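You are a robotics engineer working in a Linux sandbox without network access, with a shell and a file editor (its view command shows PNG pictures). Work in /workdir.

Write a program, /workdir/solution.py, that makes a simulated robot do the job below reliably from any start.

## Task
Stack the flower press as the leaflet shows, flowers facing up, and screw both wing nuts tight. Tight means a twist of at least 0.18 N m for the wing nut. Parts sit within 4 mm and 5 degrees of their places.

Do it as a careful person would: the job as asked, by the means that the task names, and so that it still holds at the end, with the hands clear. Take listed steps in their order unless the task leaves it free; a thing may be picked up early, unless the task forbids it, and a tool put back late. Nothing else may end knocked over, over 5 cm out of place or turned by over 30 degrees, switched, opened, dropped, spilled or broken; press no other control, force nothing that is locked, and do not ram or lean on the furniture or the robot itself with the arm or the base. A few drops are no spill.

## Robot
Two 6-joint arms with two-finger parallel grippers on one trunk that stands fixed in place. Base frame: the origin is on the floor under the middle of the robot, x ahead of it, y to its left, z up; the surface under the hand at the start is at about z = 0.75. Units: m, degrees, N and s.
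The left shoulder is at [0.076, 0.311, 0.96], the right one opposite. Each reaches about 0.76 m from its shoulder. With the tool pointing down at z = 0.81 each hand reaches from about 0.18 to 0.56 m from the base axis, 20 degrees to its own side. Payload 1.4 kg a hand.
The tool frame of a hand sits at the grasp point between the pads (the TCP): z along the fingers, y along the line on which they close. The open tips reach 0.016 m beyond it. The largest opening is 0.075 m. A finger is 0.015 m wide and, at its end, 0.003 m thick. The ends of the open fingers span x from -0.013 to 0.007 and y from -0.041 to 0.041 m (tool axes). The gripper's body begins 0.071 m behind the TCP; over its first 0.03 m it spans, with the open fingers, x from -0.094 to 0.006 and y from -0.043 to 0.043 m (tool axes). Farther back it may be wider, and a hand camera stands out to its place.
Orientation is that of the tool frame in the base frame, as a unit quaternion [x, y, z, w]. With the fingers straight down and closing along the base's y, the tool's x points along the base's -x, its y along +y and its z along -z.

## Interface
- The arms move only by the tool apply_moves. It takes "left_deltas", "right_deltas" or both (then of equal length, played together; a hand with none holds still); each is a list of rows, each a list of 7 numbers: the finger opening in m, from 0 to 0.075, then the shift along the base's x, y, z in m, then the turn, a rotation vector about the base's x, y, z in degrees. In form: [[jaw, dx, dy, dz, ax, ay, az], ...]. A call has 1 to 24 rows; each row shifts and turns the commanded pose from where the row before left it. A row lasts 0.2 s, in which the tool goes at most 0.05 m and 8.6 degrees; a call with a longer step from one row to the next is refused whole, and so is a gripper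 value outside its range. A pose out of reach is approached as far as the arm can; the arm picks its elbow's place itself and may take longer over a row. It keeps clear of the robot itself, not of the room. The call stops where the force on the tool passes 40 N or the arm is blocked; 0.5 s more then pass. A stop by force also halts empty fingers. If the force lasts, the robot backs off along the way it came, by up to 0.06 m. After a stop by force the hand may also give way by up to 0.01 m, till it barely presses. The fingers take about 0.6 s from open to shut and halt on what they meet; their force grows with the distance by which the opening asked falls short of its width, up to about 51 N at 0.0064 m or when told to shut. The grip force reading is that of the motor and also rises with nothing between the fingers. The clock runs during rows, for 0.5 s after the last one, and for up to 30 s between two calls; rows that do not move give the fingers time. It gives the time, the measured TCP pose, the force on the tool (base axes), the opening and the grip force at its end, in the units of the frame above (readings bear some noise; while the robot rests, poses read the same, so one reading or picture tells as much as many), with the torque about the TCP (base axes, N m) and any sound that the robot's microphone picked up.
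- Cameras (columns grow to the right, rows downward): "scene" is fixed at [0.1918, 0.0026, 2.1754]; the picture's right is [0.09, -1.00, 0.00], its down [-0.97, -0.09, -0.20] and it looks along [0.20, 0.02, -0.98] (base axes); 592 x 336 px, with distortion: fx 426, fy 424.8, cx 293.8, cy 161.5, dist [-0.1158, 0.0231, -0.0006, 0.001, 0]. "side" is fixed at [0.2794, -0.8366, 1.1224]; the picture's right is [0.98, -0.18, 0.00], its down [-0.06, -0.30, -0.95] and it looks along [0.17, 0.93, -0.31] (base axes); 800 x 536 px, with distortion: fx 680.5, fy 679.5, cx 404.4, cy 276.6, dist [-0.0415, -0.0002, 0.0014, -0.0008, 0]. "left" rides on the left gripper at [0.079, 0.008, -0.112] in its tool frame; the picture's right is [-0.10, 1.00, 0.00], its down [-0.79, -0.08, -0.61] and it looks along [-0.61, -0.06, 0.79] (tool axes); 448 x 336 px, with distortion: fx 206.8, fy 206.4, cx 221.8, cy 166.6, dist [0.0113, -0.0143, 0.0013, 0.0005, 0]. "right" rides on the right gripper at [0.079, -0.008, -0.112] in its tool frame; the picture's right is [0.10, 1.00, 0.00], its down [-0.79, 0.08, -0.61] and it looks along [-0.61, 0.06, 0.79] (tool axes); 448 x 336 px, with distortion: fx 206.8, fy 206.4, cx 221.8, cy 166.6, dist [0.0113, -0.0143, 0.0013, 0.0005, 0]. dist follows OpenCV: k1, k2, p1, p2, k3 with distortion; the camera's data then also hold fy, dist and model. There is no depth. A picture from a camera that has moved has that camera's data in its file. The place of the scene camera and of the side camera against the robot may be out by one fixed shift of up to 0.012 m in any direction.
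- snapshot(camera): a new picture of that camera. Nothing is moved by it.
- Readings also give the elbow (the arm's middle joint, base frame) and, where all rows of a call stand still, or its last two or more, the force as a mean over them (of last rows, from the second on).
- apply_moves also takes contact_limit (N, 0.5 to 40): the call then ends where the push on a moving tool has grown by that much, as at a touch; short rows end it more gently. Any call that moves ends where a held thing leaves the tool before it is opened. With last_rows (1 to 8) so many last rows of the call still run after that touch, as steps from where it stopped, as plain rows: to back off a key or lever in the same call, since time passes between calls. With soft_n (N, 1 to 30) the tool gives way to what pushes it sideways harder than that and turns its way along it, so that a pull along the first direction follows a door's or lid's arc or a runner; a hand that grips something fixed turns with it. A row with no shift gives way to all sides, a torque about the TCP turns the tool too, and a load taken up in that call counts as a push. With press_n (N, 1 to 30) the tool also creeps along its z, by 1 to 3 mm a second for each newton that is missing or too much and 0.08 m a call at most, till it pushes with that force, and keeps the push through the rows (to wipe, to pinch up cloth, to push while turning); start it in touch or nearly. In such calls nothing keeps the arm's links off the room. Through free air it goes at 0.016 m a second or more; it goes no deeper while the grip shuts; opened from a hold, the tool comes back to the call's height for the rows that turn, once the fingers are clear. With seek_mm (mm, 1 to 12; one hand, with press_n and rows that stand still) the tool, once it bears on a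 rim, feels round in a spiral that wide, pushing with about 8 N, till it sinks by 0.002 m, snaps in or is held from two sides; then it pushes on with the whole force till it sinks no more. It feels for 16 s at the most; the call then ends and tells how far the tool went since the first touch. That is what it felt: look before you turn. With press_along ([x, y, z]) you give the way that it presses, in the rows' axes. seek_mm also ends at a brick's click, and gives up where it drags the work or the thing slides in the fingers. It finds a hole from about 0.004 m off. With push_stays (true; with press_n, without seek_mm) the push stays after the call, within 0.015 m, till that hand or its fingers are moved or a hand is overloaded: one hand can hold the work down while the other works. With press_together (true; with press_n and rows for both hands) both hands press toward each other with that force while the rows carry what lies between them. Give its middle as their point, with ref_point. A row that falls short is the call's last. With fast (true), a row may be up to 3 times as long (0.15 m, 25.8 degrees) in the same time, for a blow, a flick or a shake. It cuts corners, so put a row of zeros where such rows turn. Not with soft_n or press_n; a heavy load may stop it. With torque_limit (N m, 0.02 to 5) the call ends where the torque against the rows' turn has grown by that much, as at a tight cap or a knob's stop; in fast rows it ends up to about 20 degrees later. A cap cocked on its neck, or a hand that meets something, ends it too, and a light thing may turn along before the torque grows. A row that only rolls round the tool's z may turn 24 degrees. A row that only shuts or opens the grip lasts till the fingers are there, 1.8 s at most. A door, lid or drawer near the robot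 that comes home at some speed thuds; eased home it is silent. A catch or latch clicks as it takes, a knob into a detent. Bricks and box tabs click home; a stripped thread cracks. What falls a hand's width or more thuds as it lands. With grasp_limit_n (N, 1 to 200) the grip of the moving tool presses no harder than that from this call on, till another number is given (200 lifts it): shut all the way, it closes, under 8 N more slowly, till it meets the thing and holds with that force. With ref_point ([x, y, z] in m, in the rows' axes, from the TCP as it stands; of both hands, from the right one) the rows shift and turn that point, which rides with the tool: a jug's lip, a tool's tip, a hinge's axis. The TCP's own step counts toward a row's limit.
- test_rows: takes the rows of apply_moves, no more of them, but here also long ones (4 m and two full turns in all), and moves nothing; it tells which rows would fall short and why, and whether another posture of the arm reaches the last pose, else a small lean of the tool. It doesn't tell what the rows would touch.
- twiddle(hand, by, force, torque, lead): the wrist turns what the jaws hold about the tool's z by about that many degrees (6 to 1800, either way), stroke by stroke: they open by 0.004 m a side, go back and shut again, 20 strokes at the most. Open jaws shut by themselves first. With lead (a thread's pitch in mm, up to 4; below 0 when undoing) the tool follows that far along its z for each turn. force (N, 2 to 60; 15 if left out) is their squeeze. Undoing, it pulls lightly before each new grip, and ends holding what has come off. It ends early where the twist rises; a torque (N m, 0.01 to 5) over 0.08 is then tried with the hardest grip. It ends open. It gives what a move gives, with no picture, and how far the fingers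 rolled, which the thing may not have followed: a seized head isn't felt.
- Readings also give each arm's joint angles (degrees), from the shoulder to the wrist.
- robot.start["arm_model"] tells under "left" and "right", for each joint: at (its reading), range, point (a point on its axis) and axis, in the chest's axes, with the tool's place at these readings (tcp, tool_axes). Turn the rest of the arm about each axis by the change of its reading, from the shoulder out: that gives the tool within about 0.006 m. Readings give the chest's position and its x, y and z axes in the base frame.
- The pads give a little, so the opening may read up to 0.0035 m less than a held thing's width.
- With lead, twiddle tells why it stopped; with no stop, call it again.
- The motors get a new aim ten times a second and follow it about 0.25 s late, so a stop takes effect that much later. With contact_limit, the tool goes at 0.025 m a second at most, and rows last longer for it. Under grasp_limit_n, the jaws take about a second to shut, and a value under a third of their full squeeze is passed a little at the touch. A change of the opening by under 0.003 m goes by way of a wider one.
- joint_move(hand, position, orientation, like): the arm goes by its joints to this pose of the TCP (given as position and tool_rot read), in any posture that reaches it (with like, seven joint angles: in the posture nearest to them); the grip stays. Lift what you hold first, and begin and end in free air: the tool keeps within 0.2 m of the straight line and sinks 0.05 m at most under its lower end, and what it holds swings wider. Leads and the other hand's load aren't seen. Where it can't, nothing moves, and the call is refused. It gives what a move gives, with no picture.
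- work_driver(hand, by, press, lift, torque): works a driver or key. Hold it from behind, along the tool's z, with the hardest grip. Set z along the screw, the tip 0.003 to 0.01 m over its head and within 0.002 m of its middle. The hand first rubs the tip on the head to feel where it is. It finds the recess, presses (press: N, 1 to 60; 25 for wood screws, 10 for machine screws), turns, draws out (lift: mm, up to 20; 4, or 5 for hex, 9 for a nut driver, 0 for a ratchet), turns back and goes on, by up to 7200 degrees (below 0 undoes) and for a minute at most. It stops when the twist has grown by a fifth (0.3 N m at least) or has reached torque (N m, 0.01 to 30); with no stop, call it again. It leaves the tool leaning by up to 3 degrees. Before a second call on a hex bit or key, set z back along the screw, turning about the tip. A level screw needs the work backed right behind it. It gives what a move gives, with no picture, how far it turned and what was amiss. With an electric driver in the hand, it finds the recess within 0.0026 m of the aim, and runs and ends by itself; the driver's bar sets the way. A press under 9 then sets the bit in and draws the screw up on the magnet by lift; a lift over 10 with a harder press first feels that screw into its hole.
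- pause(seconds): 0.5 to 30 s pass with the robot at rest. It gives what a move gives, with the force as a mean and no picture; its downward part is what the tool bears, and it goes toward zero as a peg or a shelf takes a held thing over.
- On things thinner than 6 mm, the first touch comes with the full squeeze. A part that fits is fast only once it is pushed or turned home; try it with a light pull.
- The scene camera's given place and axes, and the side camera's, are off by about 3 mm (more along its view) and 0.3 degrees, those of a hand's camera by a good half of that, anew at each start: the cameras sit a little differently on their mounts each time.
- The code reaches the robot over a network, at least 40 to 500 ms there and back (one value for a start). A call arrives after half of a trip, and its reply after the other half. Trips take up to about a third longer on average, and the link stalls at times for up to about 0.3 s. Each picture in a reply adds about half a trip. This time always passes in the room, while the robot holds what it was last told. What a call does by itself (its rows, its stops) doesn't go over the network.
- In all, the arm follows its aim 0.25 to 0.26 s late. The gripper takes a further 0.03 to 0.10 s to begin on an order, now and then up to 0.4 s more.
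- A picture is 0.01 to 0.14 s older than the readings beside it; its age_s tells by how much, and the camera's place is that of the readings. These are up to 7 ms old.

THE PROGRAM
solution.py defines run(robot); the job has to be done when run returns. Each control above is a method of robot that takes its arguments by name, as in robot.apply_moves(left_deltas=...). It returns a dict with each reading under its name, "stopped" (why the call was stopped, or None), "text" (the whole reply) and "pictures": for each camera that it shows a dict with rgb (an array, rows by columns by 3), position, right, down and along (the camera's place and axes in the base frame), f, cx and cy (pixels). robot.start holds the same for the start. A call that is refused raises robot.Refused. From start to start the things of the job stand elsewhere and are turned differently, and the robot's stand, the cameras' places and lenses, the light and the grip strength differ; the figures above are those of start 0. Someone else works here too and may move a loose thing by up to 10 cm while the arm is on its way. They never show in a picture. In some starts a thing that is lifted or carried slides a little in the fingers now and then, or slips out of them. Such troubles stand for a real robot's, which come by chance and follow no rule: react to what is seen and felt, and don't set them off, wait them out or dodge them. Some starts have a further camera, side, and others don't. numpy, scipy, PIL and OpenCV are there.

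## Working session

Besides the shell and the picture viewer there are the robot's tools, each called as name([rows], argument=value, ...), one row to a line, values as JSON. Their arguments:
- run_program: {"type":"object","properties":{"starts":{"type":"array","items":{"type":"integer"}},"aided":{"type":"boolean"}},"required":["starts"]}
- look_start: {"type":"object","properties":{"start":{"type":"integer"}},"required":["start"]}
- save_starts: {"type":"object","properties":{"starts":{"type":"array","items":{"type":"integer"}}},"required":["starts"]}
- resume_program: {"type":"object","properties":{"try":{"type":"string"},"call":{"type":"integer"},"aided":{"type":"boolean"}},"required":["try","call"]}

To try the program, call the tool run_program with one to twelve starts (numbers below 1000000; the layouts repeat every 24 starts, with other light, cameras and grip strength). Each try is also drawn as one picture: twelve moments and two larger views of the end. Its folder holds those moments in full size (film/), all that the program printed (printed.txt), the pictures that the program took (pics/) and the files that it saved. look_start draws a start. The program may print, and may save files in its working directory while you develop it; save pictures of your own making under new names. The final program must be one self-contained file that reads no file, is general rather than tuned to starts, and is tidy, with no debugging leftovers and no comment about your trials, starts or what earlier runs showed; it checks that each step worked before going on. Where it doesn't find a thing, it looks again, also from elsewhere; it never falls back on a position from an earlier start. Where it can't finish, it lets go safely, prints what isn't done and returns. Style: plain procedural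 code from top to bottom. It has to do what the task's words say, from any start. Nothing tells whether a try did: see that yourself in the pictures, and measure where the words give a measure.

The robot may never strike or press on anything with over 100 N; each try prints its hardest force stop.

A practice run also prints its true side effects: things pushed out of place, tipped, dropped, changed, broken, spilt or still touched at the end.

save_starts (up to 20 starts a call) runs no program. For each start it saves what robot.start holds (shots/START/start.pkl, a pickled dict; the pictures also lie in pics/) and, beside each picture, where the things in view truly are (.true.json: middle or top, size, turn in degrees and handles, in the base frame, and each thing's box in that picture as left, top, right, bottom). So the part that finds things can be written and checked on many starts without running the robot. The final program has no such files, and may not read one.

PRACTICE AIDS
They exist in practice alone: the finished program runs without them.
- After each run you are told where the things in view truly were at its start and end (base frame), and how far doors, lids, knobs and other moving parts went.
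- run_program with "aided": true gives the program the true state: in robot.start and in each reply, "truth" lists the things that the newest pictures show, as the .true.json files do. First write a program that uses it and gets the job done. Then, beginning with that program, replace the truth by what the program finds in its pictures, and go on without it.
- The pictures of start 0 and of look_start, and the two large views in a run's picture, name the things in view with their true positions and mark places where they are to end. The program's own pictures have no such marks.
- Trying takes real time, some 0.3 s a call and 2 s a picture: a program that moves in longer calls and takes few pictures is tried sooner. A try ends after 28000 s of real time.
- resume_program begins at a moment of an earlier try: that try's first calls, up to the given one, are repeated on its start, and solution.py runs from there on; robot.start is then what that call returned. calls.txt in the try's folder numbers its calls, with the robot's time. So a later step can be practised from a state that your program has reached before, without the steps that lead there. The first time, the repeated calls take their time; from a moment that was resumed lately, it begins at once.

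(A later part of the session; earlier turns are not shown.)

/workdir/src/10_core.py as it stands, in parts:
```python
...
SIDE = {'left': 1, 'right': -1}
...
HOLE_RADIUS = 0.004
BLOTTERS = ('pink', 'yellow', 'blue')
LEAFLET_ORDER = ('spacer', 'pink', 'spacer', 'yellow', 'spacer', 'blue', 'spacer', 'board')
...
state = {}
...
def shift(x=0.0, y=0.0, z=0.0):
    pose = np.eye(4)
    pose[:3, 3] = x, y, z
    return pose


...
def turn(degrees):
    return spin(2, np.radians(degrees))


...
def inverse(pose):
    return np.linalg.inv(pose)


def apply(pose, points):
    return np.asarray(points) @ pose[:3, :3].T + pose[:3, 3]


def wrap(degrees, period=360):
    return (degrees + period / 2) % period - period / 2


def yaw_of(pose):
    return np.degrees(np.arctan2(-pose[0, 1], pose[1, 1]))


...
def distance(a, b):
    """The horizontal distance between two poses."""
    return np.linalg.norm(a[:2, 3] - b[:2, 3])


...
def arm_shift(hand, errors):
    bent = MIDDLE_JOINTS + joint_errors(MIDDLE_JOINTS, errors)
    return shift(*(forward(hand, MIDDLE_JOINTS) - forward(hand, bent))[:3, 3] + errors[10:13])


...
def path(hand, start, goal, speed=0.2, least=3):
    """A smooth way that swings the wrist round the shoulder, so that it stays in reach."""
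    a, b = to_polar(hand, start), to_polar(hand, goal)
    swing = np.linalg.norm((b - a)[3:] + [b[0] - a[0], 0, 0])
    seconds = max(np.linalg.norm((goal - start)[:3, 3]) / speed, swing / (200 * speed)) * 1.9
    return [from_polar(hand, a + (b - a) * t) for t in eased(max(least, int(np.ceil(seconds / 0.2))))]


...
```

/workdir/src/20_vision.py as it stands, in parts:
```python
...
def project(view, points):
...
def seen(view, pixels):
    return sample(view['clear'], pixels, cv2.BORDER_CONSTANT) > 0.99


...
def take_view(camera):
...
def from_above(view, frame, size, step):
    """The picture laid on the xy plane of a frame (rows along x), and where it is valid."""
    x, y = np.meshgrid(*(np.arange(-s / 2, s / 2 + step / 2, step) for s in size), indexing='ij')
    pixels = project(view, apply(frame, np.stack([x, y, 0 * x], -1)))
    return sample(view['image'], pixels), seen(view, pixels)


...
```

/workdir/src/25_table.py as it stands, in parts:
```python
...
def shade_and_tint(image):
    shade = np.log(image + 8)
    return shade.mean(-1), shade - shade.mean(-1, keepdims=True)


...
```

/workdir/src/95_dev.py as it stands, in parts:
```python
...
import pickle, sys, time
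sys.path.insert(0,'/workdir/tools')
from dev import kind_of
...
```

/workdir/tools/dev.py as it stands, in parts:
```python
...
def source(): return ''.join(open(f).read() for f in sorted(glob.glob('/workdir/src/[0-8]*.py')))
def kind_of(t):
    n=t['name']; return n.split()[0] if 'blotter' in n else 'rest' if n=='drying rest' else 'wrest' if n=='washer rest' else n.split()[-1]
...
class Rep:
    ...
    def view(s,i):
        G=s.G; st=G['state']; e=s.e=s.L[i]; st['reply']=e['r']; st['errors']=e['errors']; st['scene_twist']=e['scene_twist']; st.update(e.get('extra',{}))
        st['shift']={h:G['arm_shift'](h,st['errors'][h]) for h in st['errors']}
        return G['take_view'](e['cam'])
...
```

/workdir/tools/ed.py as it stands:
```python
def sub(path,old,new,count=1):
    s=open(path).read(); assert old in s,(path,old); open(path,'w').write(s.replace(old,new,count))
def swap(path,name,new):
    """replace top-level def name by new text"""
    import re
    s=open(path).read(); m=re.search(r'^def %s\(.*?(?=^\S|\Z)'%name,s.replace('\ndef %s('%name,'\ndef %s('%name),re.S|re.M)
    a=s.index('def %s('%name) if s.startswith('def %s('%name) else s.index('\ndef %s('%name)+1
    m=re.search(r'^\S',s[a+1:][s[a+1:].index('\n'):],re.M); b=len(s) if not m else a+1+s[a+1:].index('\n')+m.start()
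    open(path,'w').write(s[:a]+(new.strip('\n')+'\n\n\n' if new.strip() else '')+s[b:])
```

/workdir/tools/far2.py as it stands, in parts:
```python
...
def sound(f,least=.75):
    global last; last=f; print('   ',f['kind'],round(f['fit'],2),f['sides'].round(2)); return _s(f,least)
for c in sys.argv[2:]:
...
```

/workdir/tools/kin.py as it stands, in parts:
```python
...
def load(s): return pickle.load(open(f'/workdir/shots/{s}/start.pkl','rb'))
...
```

View /workdir/view/a.png

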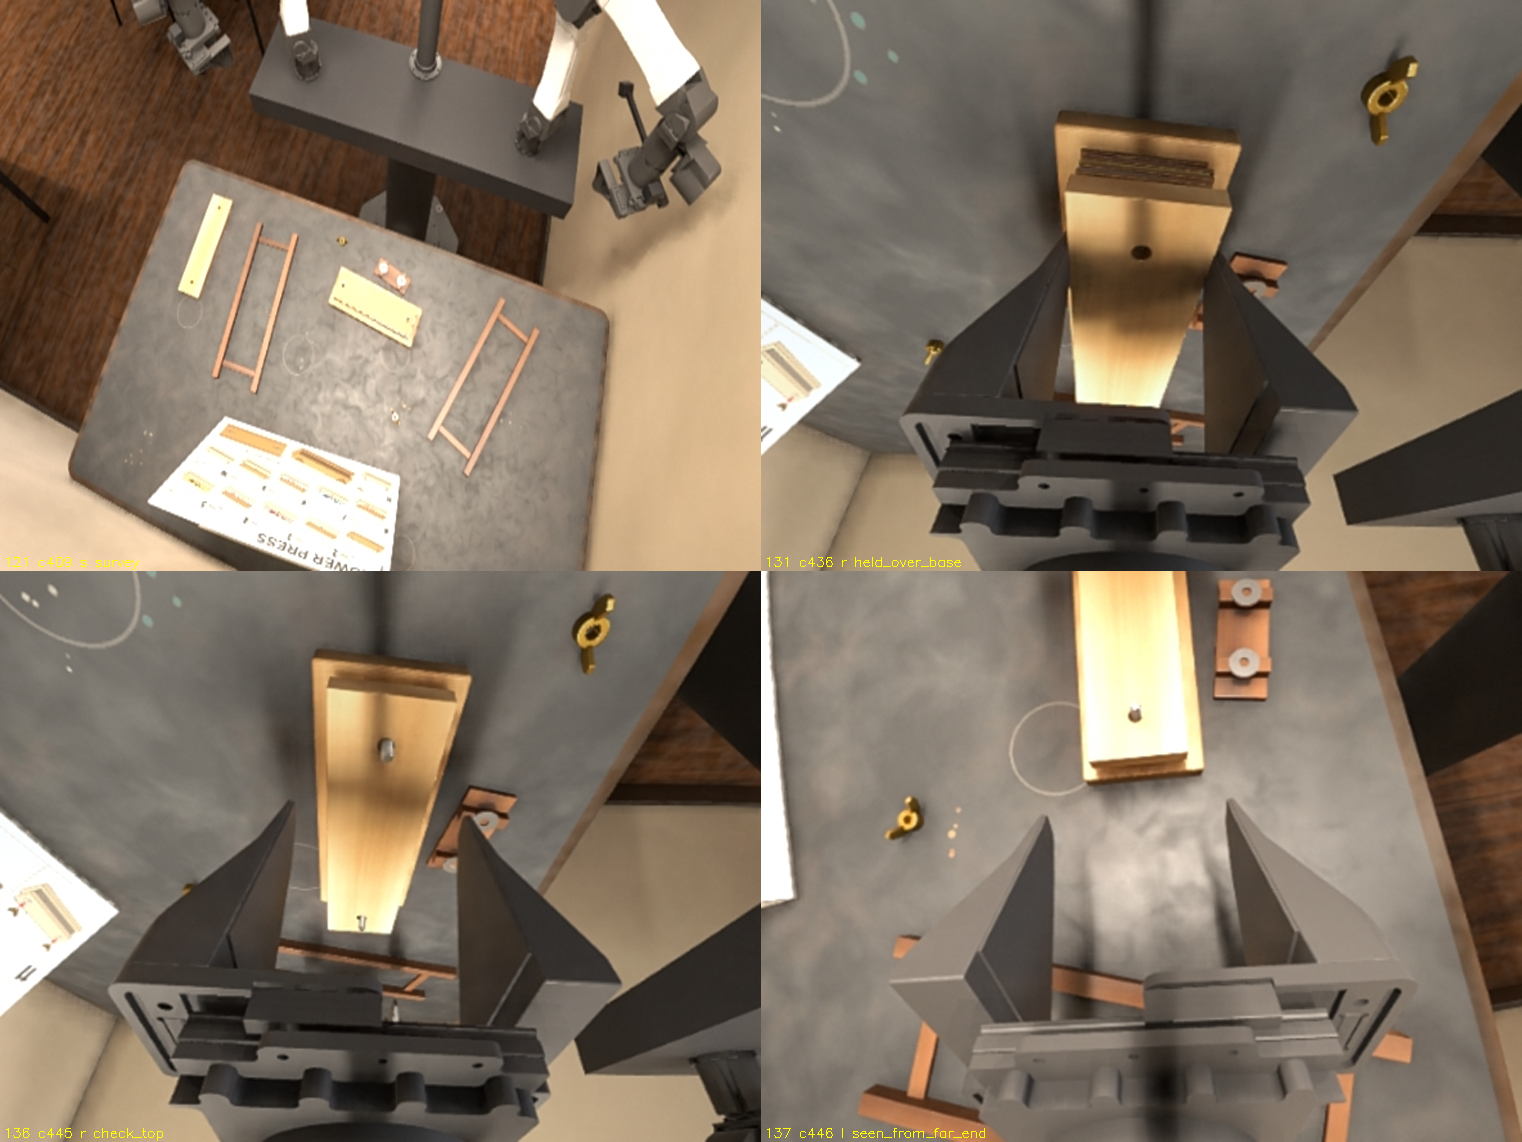

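```bash
cd /workdir && cat > src/27_small.py <<'E'


# ---------------------------------------------------------------- seeing washers and wing nuts

def tinted(view, kind):
    """The view as one channel in which brass, or grey steel on wood, is bright."""
    red, green, blue = np.moveaxis(np.log(view['image'] + 8), -1, 0)
    value = 120 * ((red + green) / 2 - blue) if kind == 'nut' else 120 * (blue - red)
    return {**view, 'image': value[..., None], 'bloom': 0.0}


def ring_places(view, kind, frame, size):
    """Places on the xy plane of a frame that look like a ring of this kind, with their scores, best first."""
    step = 0.001
    image, valid = from_above(tinted(view, kind), frame, size, step)
    image = cv2.GaussianBlur(image[..., 0], (0, 0), 1)
    slopes = np.array(np.gradient(image)) * cv2.erode(valid.astype(np.uint8), np.ones((3, 3)))
    slopes /= np.maximum(np.linalg.norm(slopes, axis=0), 8)
    offsets = np.mgrid[-14:15, -14:15] * step
    radius = np.linalg.norm(offsets, axis=0) + 1e-9
    outer, inner = (np.exp(-((radius - r) / step) ** 2) for r in RINGS[kind])
    kernels = offsets / radius * (0.25 * inner / inner.sum() - outer / outer.sum())
    scores = sum(cv2.filter2D(slope, -1, kernel) for slope, kernel in zip(slopes, kernels))
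    peaks = np.argwhere((scores > 0.4) & (scores == cv2.dilate(scores, np.ones((15, 15)))))
    peaks = sorted(peaks, key=lambda peak: -scores[tuple(peak)])
    return [(frame @ shift(*peak * step - np.array(size) / 2), scores[tuple(peak)]) for peak in peaks]
E
python3 - <<'E'
import sys; sys.path.insert(0,'/workdir/tools')
from ed import *
sub('/workdir/src/10_core.py',"BLOTTERS = (","RINGS = {'washer': (0.01, 0.0033), 'nut': (0.007, 0.003)}\nBLOTTERS = (")
E
cat > tools/small1.py <<'E'
import pickle,numpy as np,sys,cv2,time
sys.path.insert(0,'tools'); import dev
exec(dev.source())
Z={'nut':.757,'washer':.764}; rec=[]
for s in (1,4,5,6,7,8,9,10,12,15):
    R=dev.Rep(globals(),'021_start%d'%s)
    ALL=[t for e in R.L for t in e['truth'] or []]
    fin=R.L[-1]
    for i,e in enumerate(R.L):
        if e['cam']=='scene' or i%2 and e['tag']!='run': continue
        R.view(i); state['errors']=fin['errors']; state['shift']={h:arm_shift(h,state['errors'][h]) for h in SIDE}; v=take_view(e['cam'])
        for kind in Z:
            T=[np.array(t['centre']) for t in ALL if dev.kind_of(t)==kind]
            vis=[np.array(t['centre']) for t in e['truth'] if dev.kind_of(t)==kind and seen(v,project(v,np.array([t['centre']])))[0]]
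            t0=time.time(); P=ring_places(v,kind,shift(.54,0,Z[kind]),(.6,1.2)); dt=time.time()-t0
            for p,sc in P:
                d=min(np.linalg.norm(p[:2,3]-t[:2]) for t in T); px=project(v,p[:3,3])
                rec.append((s,i,kind,d<.018,sc,np.linalg.norm(p[:3,3]-v['at'][:3,3]),*px))
            for t in vis:
                if not any(np.linalg.norm(p[:2,3]-t[:2])<.018 for p,_ in P): rec.append((s,i,kind,True,0,np.linalg.norm(t-v['at'][:3,3]),*project(v,t)))
print(dt); pickle.dump(rec,open('view/rec.pkl','wb'))
for kind in Z:
    for lo,hi in((0,.2),(.2,.28),(.28,.36),(.36,.45),(.45,2)):
        a=[r[4] for r in rec if r[2]==kind and r[3] and lo<r[5]<=hi]; b=[r[4] for r in rec if r[2]==kind and not r[3] and lo<r[5]<=hi]
        print(kind,lo,hi,'true',len(a),np.percentile(a,[0,5,15,50,100]).round(2),'false',len(b),np.sort(b)[::-1][:8].round(2))
E
python3 tools/small1.py
```

```text
0.2676553726196289
nut 0 0.2 true 40 [0.43 0.63 0.74 0.88 1.08] false 331 [0.74 0.74 0.74 0.73 0.73 0.73 0.73 0.72]
nut 0.2 0.28 true 45 [0.42 0.44 0.59 0.87 1.06] false 1071 [0.88 0.87 0.87 0.86 0.82 0.8  0.79 0.77]
nut 0.28 0.36 true 56 [0.4  0.45 0.61 0.74 1.12] false 1488 [0.88 0.82 0.78 0.77 0.77 0.76 0.75 0.75]
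nut 0.36 0.45 true 68 [0.43 0.48 0.58 0.74 1.09] false 1150 [0.83 0.81 0.77 0.76 0.75 0.75 0.75 0.75]
nut 0.45 2 true 34 [0.41 0.48 0.54 0.64 1.04] false 1006 [0.85 0.83 0.81 0.8  0.79 0.78 0.77 0.76]
washer 0 0.2 true 72 [0.41 0.77 1.08 1.18 1.23] false 96 [0.72 0.67 0.66 0.63 0.61 0.6  0.56 0.54]
washer 0.2 0.28 true 47 [0.44 0.49 0.81 1.13 1.23] false 562 [0.73 0.72 0.71 0.71 0.71 0.7  0.7  0.7 ]
washer 0.28 0.36 true 28 [0.4  0.61 0.74 1.02 1.22] false 872 [0.72 0.71 0.71 0.7  0.7  0.7  0.7  0.7 ]
washer 0.36 0.45 true 33 [0.47 0.52 0.65 0.87 1.22] false 470 [0.71 0.71 0.7  0.7  0.69 0.69 0.69 0.68]
washer 0.45 2 true 6 [0.   0.15 0.44 0.69 1.13] false 389 [0.72 0.71 0.7  0.7  0.69 0.69 0.68 0.68]
```

```bash
cd /workdir && python3 - <<'E'
import sys; sys.path.insert(0,'/workdir/tools')
from ed import *
swap('/workdir/src/27_small.py','ring_places','''
def ring_places(view, kind, frame, size):
    """Places on the xy plane of a frame that look like a ring of this kind, with their scores, best first."""
    step = 0.001
    image, valid = from_above(tinted(view, kind), frame, size, step)
    image = cv2.GaussianBlur(image[..., 0], (0, 0), 0.7)
    angles = np.radians(np.arange(0, 360, 15))
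    circle = np.c_[np.cos(angles), np.sin(angles)] / step
    outer, inner = RINGS[kind]
    face, beyond = (circle * radius for radius in ((outer + inner) / 2, outer + 0.004))
    level_of = lambda ring, cells: image[tuple(np.moveaxis((cells[:, None] + ring).round().astype(int), -1, 0))]
    blob = cv2.blur(image, (int(1.6 * outer / step),) * 2) - cv2.blur(image, (int(3.4 * outer / step),) * 2)
    inside = cv2.erode(valid.astype(np.uint8), np.ones((15, 15)), borderValue=0) > 0
    inside[:16] = inside[-16:] = inside[:, :16] = inside[:, -16:] = False
    cells = np.argwhere((blob > 8) & inside)
    scores = np.zeros(image.shape, np.float32)
    if len(cells):
        scores[tuple(cells.T)] = np.percentile(level_of(face, cells), 25, axis=1) - np.percentile(level_of(beyond, cells), 70, axis=1)
    scores = cv2.GaussianBlur(scores, (0, 0), 0.7) / 100
    peaks = np.argwhere((scores > 0.15) & (scores == cv2.dilate(scores, np.ones((15, 15)))))
    peaks = sorted(peaks, key=lambda peak: -scores[tuple(peak)])
    return [(frame @ shift(*peak * step - np.array(size) / 2), scores[tuple(peak)]) for peak in peaks]
''')
E
python3 tools/small1.py
cat > tools/small2.py <<'E'
import pickle,numpy as np,cv2,sys
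rec=pickle.load(open('view/rec.pkl','rb')); C={}
def tile(r):
    if r[0] not in C: C.clear(); C[r[0]]=pickle.load(open('runs/021_start%d/log.pkl'%r[0],'rb'))['log']
    x,y=int(r[6]),int(r[7]); p=cv2.copyMakeBorder(C[r[0]][r[1]]['pic']['rgb'][...,::-1],60,60,60,60,0)[y+40:y+80,x+40:x+80]
    p=cv2.resize(p,None,fx=2.4,fy=2.4,interpolation=cv2.INTER_CUBIC); cv2.putText(p,'%d/%d %.2f'%(r[0],r[1],r[4]),(2,12),0,.38,(0,255,255)); return p
rows=[]
for kind in('nut','washer'):
    for true in(False,True):
        R=[r for r in rec if r[2]==kind and r[3]==true and r[5]<.42]
        if true:
            best={}
            for r in R:
                k=(r[0],r[1],round(r[6]/40),round(r[7]/40)); best[k]=max(best.get(k,r),r,key=lambda r:r[4])
            R=list(best.values())
        R=sorted(sorted(R,key=lambda r:r[4]*(1 if true else -1))[:32]); T=[tile(r) for r in R]
        while len(T)<32: T.append(T[0]*0)
        rows+=[np.hstack(T[:16]),np.hstack(T[16:])]
cv2.imwrite('view/a.png',np.vstack(rows))
E
python3 tools/small2.py
```

```text
0.24812912940979004
nut 0 0.2 true 39 [0.   0.21 0.58 0.84 0.98] false 38 [0.36 0.35 0.34 0.27 0.26 0.25 0.24 0.24]
nut 0.2 0.28 true 50 [0.15 0.16 0.22 0.57 1.18] false 161 [0.37 0.37 0.37 0.37 0.36 0.36 0.35 0.35]
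nut 0.28 0.36 true 46 [0.16 0.2  0.23 0.52 1.01] false 186 [0.6  0.41 0.39 0.39 0.37 0.37 0.37 0.36]
nut 0.36 0.45 true 52 [0.   0.15 0.18 0.43 0.98] false 150 [0.58 0.43 0.41 0.38 0.38 0.35 0.34 0.32]
nut 0.45 2 true 26 [0.   0.   0.   0.3  0.83] false 188 [0.56 0.5  0.45 0.44 0.43 0.43 0.41 0.41]
washer 0 0.2 true 70 [0.   0.2  0.27 0.37 0.59] false 8 [0.44 0.43 0.43 0.35 0.34 0.28 0.25 0.23]
washer 0.2 0.28 true 45 [0.   0.   0.18 0.38 0.71] false 114 [0.52 0.48 0.46 0.43 0.43 0.42 0.42 0.41]
washer 0.28 0.36 true 27 [0.   0.   0.   0.38 0.59] false 132 [0.4  0.4  0.39 0.38 0.38 0.37 0.37 0.37]
washer 0.36 0.45 true 33 [0.   0.   0.   0.33 0.64] false 108 [0.41 0.39 0.37 0.36 0.36 0.35 0.35 0.35]
washer 0.45 2 true 6 [0.   0.   0.   0.   0.48] false 81 [0.38 0.37 0.36 0.34 0.32 0.32 0.32 0.32]
```

View /workdir/view/a.png

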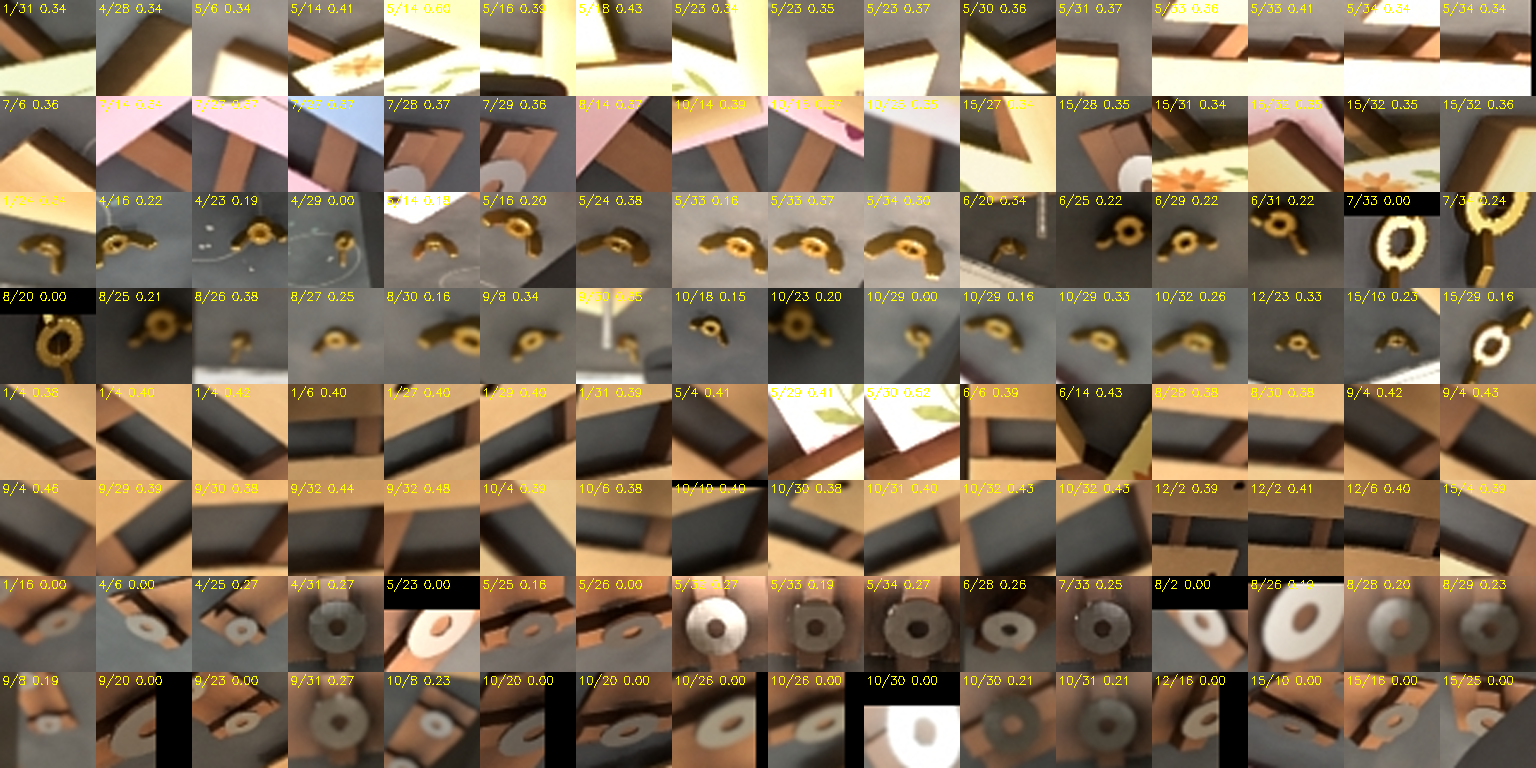

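```bash
cd /workdir && cat > src/27_small.py <<'E'


# ---------------------------------------------------------------- seeing washers and wing nuts

def tinted(view, kind):
    """The view as one channel in which brass, or grey steel on wood, is bright."""
    red, green, blue = np.moveaxis(np.log(view['image'] + 8), -1, 0)
    value = 120 * ((red + green) / 2 - blue) if kind == 'nut' else 120 * (blue - red)
    return {**view, 'image': value[..., None], 'bloom': 0.0}


def circle(radius, z=0.0, count=24):
    angles = np.arange(count) * 2 * np.pi / count
    return np.c_[radius * np.cos(angles), radius * np.sin(angles), np.full(count, z)]


def solids(kind):
    """The convex bodies of a washer or a wing nut; z counts from the top of the ring."""
    radius, _, height = RINGS[kind]
    wing = np.array([(x, y, z) for x, z in WING for y in (-0.00125, 0.00125)])
    return [np.r_[circle(radius), circle(radius, -height)]] + ([wing, wing * [-1, 1, 1]] if kind == 'nut' else [])


def silhouette(kind, eye, yaw, step, size):
    """What an eye sees of a small part at the origin, laid on the xy plane."""
    image = np.zeros((round(size / step) + 1,) * 2, np.uint8)
    ring, *wings = solids(kind)
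    for body, value in [(ring, 255), (circle(RINGS[kind][1]), HOLE[kind])] + [(wing, 255) for wing in wings]:
        body = apply(turn(yaw), body)
        flat = eye[:2] + (body[:, :2] - eye[:2]) * eye[2] / (eye[2] - body[:, 2:])
        cv2.fillConvexPoly(image, cv2.convexHull(((flat[:, ::-1] + size / 2) / step * 16).astype(np.int32)), value, shift=4)
    return cv2.GaussianBlur(image.astype(np.float32), (0, 0), np.linalg.norm(eye) / 200 / step)


def match(view, kind, frame, reach):
    """The likeliest pose of a small part near the origin of a frame, on its xy plane, and the likeness."""
    step, size = 0.0005, WINDOW[kind]
    image, valid = from_above(view, frame, (size + 2 * reach,) * 2, step)
    eye = apply(inverse(frame), view['at'][:3, 3])
    best = {'kind': kind, 'at': frame, 'likeness': 0.0}
    for yaw in range(0, 180 if kind == 'nut' else 1, 10):
        scores = cv2.matchTemplate(image[..., 0], silhouette(kind, eye, yaw, step, size), cv2.TM_CCOEFF_NORMED)
        cell = np.array(np.unravel_index(scores.argmax(), scores.shape))
        if scores.max() > best['likeness']:
            best.update(at=frame @ shift(*cell * step - reach) @ turn(yaw), likeness=scores.max())
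    return best


def ring_places(view, kind, frame, size):
    """Small parts of a kind on the xy plane of a frame, likeliest first."""
    step = 0.002
    view = tinted(view, kind)
    image, valid = from_above(view, frame, size, step)
    inner, outer = (cv2.GaussianBlur(image[..., 0], (0, 0), factor * RINGS[kind][0] / step) for factor in (0.6, 1.2))
    xx, yy, xy = (cv2.Sobel(inner, -1, *order) for order in ((2, 0), (0, 2), (1, 1)))
    blob = (-(xx + yy) / 2 - np.hypot((xx - yy) / 2, xy)) * (RINGS[kind][0] / step) ** 2 / 4
    blob *= cv2.erode(valid.astype(np.uint8), np.ones((7, 7)))
    peaks = np.argwhere((blob > 3) & (blob == cv2.dilate(blob, np.ones((9, 9)))))
    peaks = sorted(peaks, key=lambda peak: -blob[tuple(peak)])[:25]
    fits = [match(view, kind, frame @ shift(*peak * step - np.array(size) / 2), 0.008) for peak in peaks]
    for n,f in enumerate(fits): f['rank']=n; f['blob']=blob[tuple(peaks[n])]
    return sorted(fits, key=lambda fit: -fit['likeness'])
E
python3 - <<'E'
import sys; sys.path.insert(0,'/workdir/tools')
from ed import *
sub('/workdir/src/10_core.py',"RINGS = {'washer': (0.01, 0.0033), 'nut': (0.007, 0.003)}\n","""RINGS = {'washer': (0.01, 0.0033, 0.002), 'nut': (0.007, 0.003, 0.008)}
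WING = [(0.0055, -0.003), (0.0045, 0.001), (0.013, 0.009), (0.0165, 0.004)]
HOLE={'nut':200,'washer':0}; WINDOW={'nut':.044,'washer':.026}
""")
E
cat > tools/small1.py <<'E'
import pickle,numpy as np,sys,cv2,time
sys.path.insert(0,'tools'); import dev
exec(dev.source())
Z={'nut':.758,'washer':.765}; rec=[]; keep=[]
for s in (1,4,5,6,7,8,9,10,12,15):
    R=dev.Rep(globals(),'021_start%d'%s)
    ALL=[t for e in R.L for t in e['truth'] or []]
    fin=R.L[-1]
    for i,e in enumerate(R.L):
        if e['cam']=='scene' or i%3 and e['tag']!='run': continue
        R.view(i); state['errors']=fin['errors']; state['shift']={h:arm_shift(h,state['errors'][h]) for h in SIDE}; v=take_view(e['cam'])
        for kind in Z:
            T=[t for t in ALL if dev.kind_of(t)==kind]
            vis=[np.array(t['centre']) for t in e['truth'] if dev.kind_of(t)==kind and seen(v,project(v,t['centre']+circle(.015))).all()]
            t0=time.time(); P=ring_places(v,kind,shift(.54,0,Z[kind]),(.6,1.2)); dt=time.time()-t0; done=[]
            for f in P:
                p=f['at']; t=min(T,key=lambda t:np.linalg.norm(p[:2,3]-t['centre'][:2])); d=np.linalg.norm(p[:2,3]-t['centre'][:2]); px=project(v,p[:3,3])
                if any(distance(p,q)<.022 for q in done): continue
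                done.append(p)
                rec.append((s,i,kind,d<.018,f['likeness'],np.linalg.norm(p[:3,3]-v['at'][:3,3]),*px,f['rank'],f['blob'],wrap(yaw_of(p)-t['yaw'],180)))
                if d<.018 and rec[-1][5]<.25 and f['likeness']>.6: keep.append((s,i,v,f))
            for t in vis:
                if not any(np.linalg.norm(f['at'][:2,3]-t[:2])<.018 for f in P): rec.append((s,i,kind,True,0,np.linalg.norm(t-v['at'][:3,3]),*project(v,t),-1,0,0))
print(dt); pickle.dump(rec,open('view/rec.pkl','wb')); pickle.dump(keep,open('view/keep.pkl','wb'))
for kind in Z:
    for lo,hi in((0,.2),(.2,.28),(.28,.36),(.36,.45),(.45,2)):
        A=[r for r in rec if r[2]==kind and r[3] and lo<r[5]<=hi]; a=[r[4] for r in A]; b=[r[4] for r in rec if r[2]==kind and not r[3] and lo<r[5]<=hi]
        if a: print(kind,lo,hi,'true',len(a),np.percentile(a,[0,5,15,50,100]).round(2),'rank',np.percentile([r[8] for r in A],[50,90,100]),'blob',np.percentile([r[9] for r in A],[5,50]).round(),'yaw',np.percentile([abs(r[10]) for r in A],[50,90]).round(),'false',np.sort(b)[::-1][:4].round(2))
E
python3 tools/small1.py; python3 tools/small2.py
```

```text
0.1804213523864746
nut 0 0.2 true 37 [0.53 0.54 0.87 0.89 0.94] rank [ 0.   2.4 14. ] blob [34. 62.] yaw [3. 8.] false [0.73 0.71 0.64 0.63]
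nut 0.2 0.28 true 38 [0.49 0.79 0.87 0.91 0.94] rank [ 0.  2. 15.] blob [36. 62.] yaw [3. 5.] false [0.81 0.8  0.79 0.78]
nut 0.28 0.36 true 32 [0.72 0.83 0.88 0.9  0.94] rank [ 0.   4.9 24. ] blob [35. 57.] yaw [3. 6.] false [0.84 0.82 0.82 0.82]
nut 0.36 0.45 true 49 [0.73 0.82 0.86 0.9  0.98] rank [ 1.   6.2 20. ] blob [25. 56.] yaw [3. 6.] false [0.87 0.81 0.8  0.79]
nut 0.45 2 true 12 [0.8  0.82 0.86 0.91 0.94] rank [1.5 5.  7. ] blob [27. 51.] yaw [ 4. 10.] false [0.87 0.86 0.85 0.83]
washer 0 0.2 true 68 [0.43 0.73 0.8  0.87 0.95] rank [ 5.  9. 21.] blob [15. 24.] yaw [78. 89.] false [0.68 0.66 0.63 0.6 ]
washer 0.2 0.28 true 51 [0.2  0.46 0.62 0.84 0.95] rank [ 3. 10. 15.] blob [16. 26.] yaw [79. 89.] false [0.74 0.72 0.72 0.72]
washer 0.28 0.36 true 34 [0.31 0.4  0.48 0.72 0.95] rank [ 2.  8. 11.] blob [19. 27.] yaw [78. 89.] false [0.8  0.8  0.78 0.78]
washer 0.36 0.45 true 25 [0.17 0.18 0.24 0.47 0.94] rank [ 2.  11.6 12. ] blob [16. 33.] yaw [79. 89.] false [0.85 0.84 0.83 0.81]
washer 0.45 2 true 4 [0.3  0.32 0.37 0.58 0.78] rank [1.5 6.9 9. ] blob [27. 35.] yaw [64. 69.] false [0.92 0.91 0.9  0.89]
```

View /workdir/view/a.png

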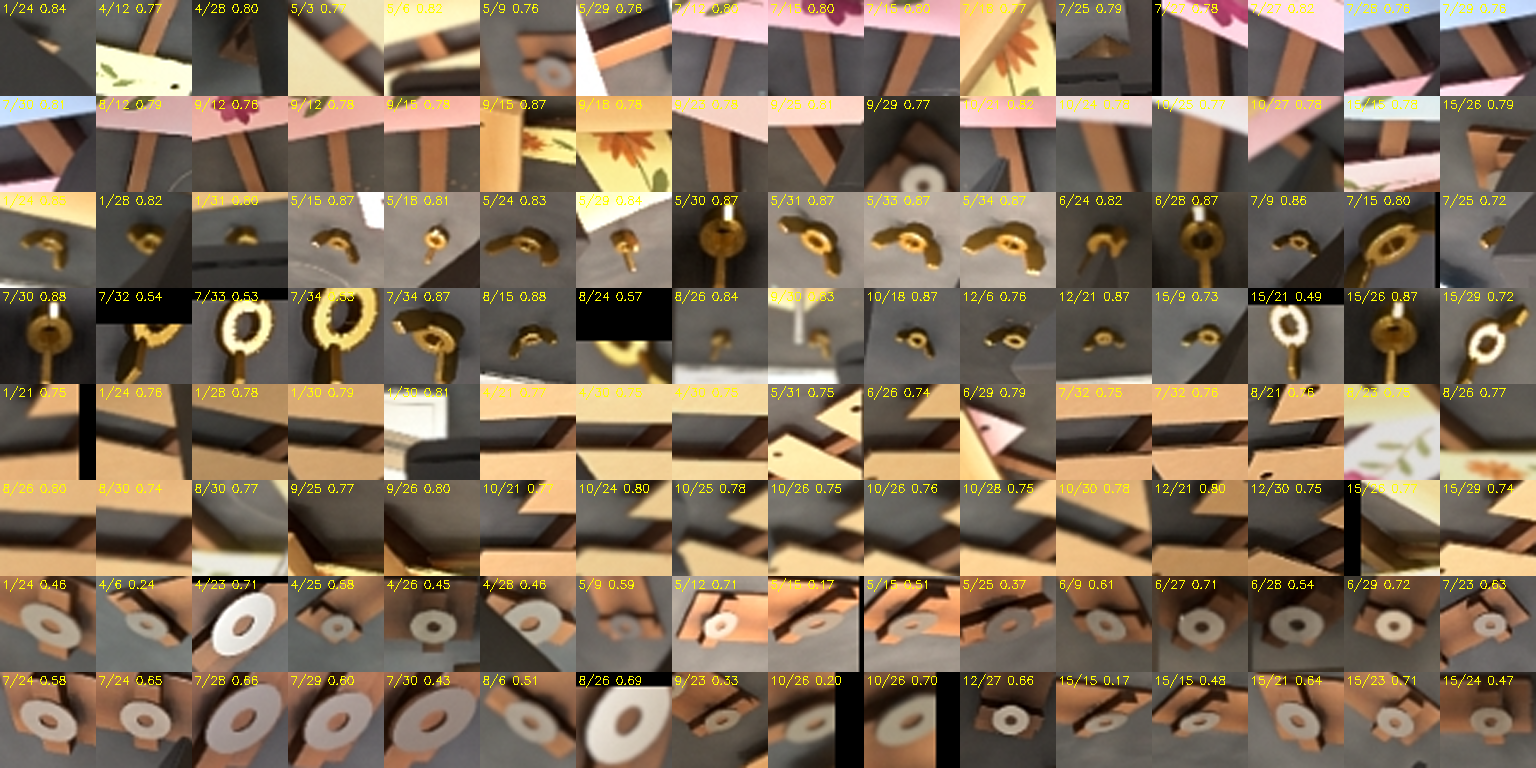

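```bash
cd /workdir && python3 - <<'E'
import json,numpy as np,pickle,glob
for s in list(range(24))+[32,36,39]:
    T=json.load(open(f'shots/{s}/pics/000_scene.true.json')); T=T if isinstance(T,list) else T.get('things',T)
    def r(t): return '(%.2f,%+.2f) L%.3f R%.3f'%(*t['centre'][:2],np.hypot(t['centre'][0]-.06,t['centre'][1]-.3),np.hypot(t['centre'][0]-.06,t['centre'][1]+.3))
    print(s,'W',*[r(t)+' %4d'%((t['yaw']+90)%180-90) for t in T if t['name']=='washer rest'],'| N',*[r(t) for t in T if t['name']=='wing nut'],{t['name'] for t in T}-{'wing nut','washer','washer rest','press base','drying rest','card spacer','spacer','top board'} if s==0 else '')
E
```

```text
0 W (0.38,+0.06) L0.399 R0.481   79 | N (0.46,+0.08) L0.456 R0.553 (0.39,-0.04) L0.474 R0.422 {'blue flower blotter', 'yellow flower blotter', 'corrugated spacer', 'pink flower blotter', 'press board'}
1 W (0.46,+0.10) L0.445 R0.561  -89 | N (0.34,+0.24) L0.282 R0.610 (0.64,+0.12) L0.609 R0.716 
2 W (0.39,+0.04) L0.423 R0.475   76 | N (0.36,-0.10) L0.505 R0.359 (0.65,+0.12) L0.613 R0.723 
3 W (0.32,+0.16) L0.298 R0.525  -64 | N (0.32,+0.24) L0.264 R0.602 (0.40,+0.23) L0.343 R0.628 
4 W (0.42,-0.01) L0.478 R0.463   88 | N (0.60,-0.05) L0.640 R0.593 (0.35,+0.02) L0.399 R0.433 
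5 W (0.36,-0.03) L0.442 R0.404  -78 | N (0.50,-0.11) L0.603 R0.478 (0.53,-0.39) L0.832 R0.474 
6 W (0.30,+0.00) L0.380 R0.386  -81 | N (0.62,+0.21) L0.573 R0.758 (0.36,+0.03) L0.403 R0.441 
7 W (0.34,-0.02) L0.426 R0.391   74 | N (0.29,+0.07) L0.322 R0.440 (0.34,-0.13) L0.512 R0.329 
8 W | N (0.74,+0.02) L0.739 R0.757 (0.48,+0.01) L0.512 R0.528 
9 W (0.31,+0.03) L0.372 R0.411  -89 | N (0.33,-0.17) L0.538 R0.298 (0.61,+0.04) L0.608 R0.649 
10 W (0.37,+0.23) L0.316 R0.616   64 | N (0.42,+0.05) L0.435 R0.501 (0.48,+0.09) L0.466 R0.570 
11 W (0.37,-0.15) L0.543 R0.346   66 | N (0.62,+0.07) L0.609 R0.672 (0.42,-0.06) L0.503 R0.432 
12 W (0.36,+0.01) L0.414 R0.430  -64 | N (0.68,-0.01) L0.693 R0.683 (0.63,+0.17) L0.580 R0.738 
13 W (0.43,+0.01) L0.474 R0.483   63 | N (0.52,-0.09) L0.598 R0.503 (0.50,-0.15) L0.626 R0.464 
14 W (0.41,+0.00) L0.464 R0.464   79 | N (0.65,-0.19) L0.763 R0.599 (0.38,-0.12) L0.529 R0.367 
15 W (0.47,-0.16) L0.615 R0.436   79 | N (0.39,-0.09) L0.512 R0.389 (0.68,-0.09) L0.730 R0.652 
16 W (0.34,+0.14) L0.316 R0.522  -68 | N (0.38,+0.01) L0.427 R0.446 (0.36,+0.06) L0.381 R0.469 
17 W (0.25,-0.05) L0.395 R0.314   77 | N (0.24,+0.04) L0.312 R0.389 (0.60,-0.24) L0.761 R0.544 
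18 W (0.27,+0.18) L0.246 R0.524  -83 | N (0.24,+0.07) L0.292 R0.414 (0.43,+0.18) L0.384 R0.607 
19 W (0.35,+0.06) L0.379 R0.459  -55 | N (0.32,+0.17) L0.293 R0.539 (0.35,-0.11) L0.500 R0.350 
20 W (0.42,+0.13) L0.394 R0.560   89 | N (0.39,-0.01) L0.450 R0.435 (0.47,+0.25) L0.409 R0.683 
21 W (0.35,-0.03) L0.436 R0.400   81 | N (0.62,+0.15) L0.575 R0.717 (0.40,+0.12) L0.383 R0.543 
22 W | N (0.39,+0.13) L0.373 R0.546 
23 W (0.30,+0.10) L0.313 R0.472  -69 | N (0.39,+0.26) L0.327 R0.648 (0.39,+0.13) L0.374 R0.541 
32 W | N (0.74,+0.02) L0.739 R0.757 (0.48,+0.01) L0.512 R0.528 
36 W (0.36,+0.01) L0.414 R0.430  -64 | N (0.68,-0.01) L0.693 R0.683 (0.63,+0.17) L0.580 R0.738 
39 W | N (0.39,-0.09) L0.512 R0.389 (0.68,-0.09) L0.730 R0.652 
```

```bash
cd /workdir && cat > src/27_small.py <<'E'


# ---------------------------------------------------------------- seeing washers and wing nuts

def circle(radius, z=0.0, count=24):
    angles = np.arange(count) * 2 * np.pi / count
    return np.c_[radius * np.cos(angles), radius * np.sin(angles), np.full(count, z)]


def solids(kind):
    """The convex bodies of a washer or a wing nut; z counts from the top of the ring."""
    radius, _, height = RINGS[kind]
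    wing = np.array([(x, y, z) for x, z in WING for y in (-0.00125, 0.00125)])
    return [np.r_[circle(radius), circle(radius, -height)]] + ([wing, wing * [-1, 1, 1]] if kind == 'nut' else [])


def on_level(view, point, z):
    """Where the camera's ray through a point meets a height."""
    eye = view['at'][:3, 3]
    return eye + (point - eye) * (z - eye[2]) / (point[2] - eye[2])


def peaks_of(scores, least, apart):
    peaks = np.argwhere((scores > least) & (scores == cv2.dilate(scores, np.ones((apart, apart)))))
    return sorted(peaks, key=lambda peak: -scores[tuple(peak)])


def ring_scores(view, kind, frame, size, step):
    """How well the edges round each place on a frame's xy plane follow the two circles of a ring."""
    margin = round(0.014 / step)
    image, valid = from_above(view, frame, np.array(size) + 2 * margin * step, step)
    shade, tint = shade_and_tint(image)
    colour = cv2.GaussianBlur(np.dstack([shade, 2 * tint]), (0, 0), 0.0004 / step)
    slope = (np.gradient(colour, axis=0) + 1j * np.gradient(colour, axis=1)) * 0.001 / step
    power = cv2.GaussianBlur((np.abs(slope) ** 2).sum(-1), (0, 0), 0.001 / step)
    field = (slope ** 2).sum(-1) * valid / (power + 0.04 ** 2)
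    x, y = np.mgrid[-margin:margin + 1, -margin:margin + 1] * step
    outer, inner = (np.exp(-((np.hypot(x, y) - radius) / max(step, 0.0005)) ** 2) for radius in RINGS[kind][:2])
    kernel = np.exp(2j * np.arctan2(y, x)) * (0.65 * outer / outer.sum() + 0.35 * inner / inner.sum())
    scores = cv2.filter2D(field.real, -1, kernel.real) + cv2.filter2D(field.imag, -1, kernel.imag)
    return scores[margin:-margin, margin:-margin]


def ring_near(view, kind, frame, reach):
    """The likeliest ring near the origin of a frame, on its xy plane."""
    step = 0.00025
    scores = ring_scores(view, kind, frame, (2 * reach, 2 * reach), step)
    cell = np.array(np.unravel_index(scores.argmax(), scores.shape))
    return {'kind': kind, 'at': frame @ shift(*cell * step - reach), 'fit': scores.max()}


def find_washers(view, frame, size):
    step = 0.001
    scores = ring_scores(view, 'washer', frame, size, step)
    return [ring_near(view, 'washer', frame @ shift(*peak * step - np.array(size) / 2), 0.002)
            for peak in peaks_of(scores, 0.3, 19)[:8]]


def brass(view):
    """The view as one channel that tells how yellow each pixel is."""
    red, green, blue = np.moveaxis(np.log(view['image'] + 8), -1, 0)
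    return {**view, 'image': (red + green) / 2 - blue}


def nut_silhouette(eye, yaw, step, size):
    """What an eye sees of a wing nut at the origin, laid on the xy plane."""
    image = np.zeros((round(size / step) + 1,) * 2, np.uint8)
    for body in solids('nut'):
        body = apply(turn(yaw), body)
        flat = eye[:2] + (body[:, :2] - eye[:2]) * eye[2] / (eye[2] - body[:, 2:])
        cv2.fillConvexPoly(image, cv2.convexHull(((flat[:, ::-1] + size / 2) / step * 16).astype(np.int32)), 255, shift=4)
    return cv2.GaussianBlur(image.astype(np.float32), (0, 0), np.linalg.norm(eye) / 200 / step)


def nut_near(yellow, frame, reach):
    """The likeliest wing nut near the origin of a frame, with the top of its boss on the xy plane."""
    step, size = 0.0005, 0.044
    image, _ = from_above(yellow, frame, (size + 2 * reach,) * 2, step)
    eye = apply(inverse(frame), yellow['at'][:3, 3])
    scores = np.array([cv2.matchTemplate(image, nut_silhouette(eye, yaw, step, size), cv2.TM_CCOEFF_NORMED)
                       for yaw in range(0, 180, 6)])
    yaw, *cell = np.unravel_index(scores.argmax(), scores.shape)
    return {'kind': 'nut', 'at': frame @ shift(*np.array(cell) * step - reach) @ turn(6 * yaw), 'fit': scores.max()}


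def find_nuts(view, frame, size):
    step, yellow = 0.002, brass(view)
    image, valid = from_above(yellow, frame, size, step)
    image = cv2.GaussianBlur(image, (0, 0), 2)
    xx, yy, xy = (cv2.Sobel(image, -1, *order) for order in ((2, 0), (0, 2), (1, 1)))
    blobs = (-(xx + yy) / 2 - np.hypot((xx - yy) / 2, xy)) * cv2.erode(valid.astype(np.uint8), np.ones((9, 9)))
    return [nut_near(yellow, frame @ shift(*peak * step - np.array(size) / 2), 0.008)
            for peak in peaks_of(blobs, 0.05, 15)[:12]]
E
python3 - <<'E'
import sys; sys.path.insert(0,'/workdir/tools')
from ed import *
sub('/workdir/src/10_core.py',"HOLE={'nut':200,'washer':0}; WINDOW={'nut':.044,'washer':.026}\n","")
sub('/workdir/tools/small1.py',"P=ring_places(v,kind,shift(.54,0,Z[kind]),(.6,1.2))","P=sorted((find_nuts if kind=='nut' else find_washers)(v,shift(.54,0,Z[kind]),(.6,1.2)),key=lambda f:-f['fit'])")
s=open('/workdir/tools/small1.py').read().replace("f['likeness']","f['fit']").replace("f['rank'],f['blob']","0,0"); open('/workdir/tools/small1.py','w').write(s)
E
python3 tools/small1.py; python3 tools/small2.py
```

```text
0.7316772937774658
nut 0 0.2 true 36 [0.53 0.55 0.89 0.91 0.95] rank [0. 0. 0.] blob [0. 0.] yaw [1. 6.] false [0.72 0.67 0.64 0.64]
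nut 0.2 0.28 true 36 [0.5  0.75 0.89 0.92 0.95] rank [0. 0. 0.] blob [0. 0.] yaw [2. 4.] false [0.82 0.79 0.78 0.78]
nut 0.28 0.36 true 32 [0.74 0.8  0.87 0.91 0.95] rank [0. 0. 0.] blob [0. 0.] yaw [2. 5.] false [0.82 0.81 0.8  0.78]
nut 0.36 0.45 true 44 [0.77 0.83 0.85 0.9  0.95] rank [0. 0. 0.] blob [0. 0.] yaw [2. 6.] false [0.87 0.78 0.77 0.75]
nut 0.45 2 true 11 [0.8  0.82 0.85 0.9  0.94] rank [0. 0. 0.] blob [0. 0.] yaw [4. 7.] false [0.83 0.82 0.78 0.78]
washer 0 0.2 true 70 [0.65 1.05 1.13 1.39 1.79] rank [0. 0. 0.] blob [0. 0.] yaw [78. 89.] false [0.66 0.62 0.61 0.61]
washer 0.2 0.28 true 55 [0.47 0.63 0.99 1.18 1.66] rank [0. 0. 0.] blob [0. 0.] yaw [79. 89.] false [0.78 0.77 0.73 0.72]
washer 0.28 0.36 true 35 [0.49 0.67 0.94 1.05 1.42] rank [0. 0. 0.] blob [0. 0.] yaw [78. 89.] false [0.69 0.68 0.68 0.67]
washer 0.36 0.45 true 25 [0.35 0.43 0.6  0.86 1.36] rank [0. 0. 0.] blob [0. 0.] yaw [79. 89.] false [0.67 0.67 0.66 0.63]
washer 0.45 2 true 5 [0.41 0.42 0.42 0.73 1.02] rank [0. 0. 0.] blob [0. 0.] yaw [64. 81.] false [0.56 0.55 0.49 0.49]
```

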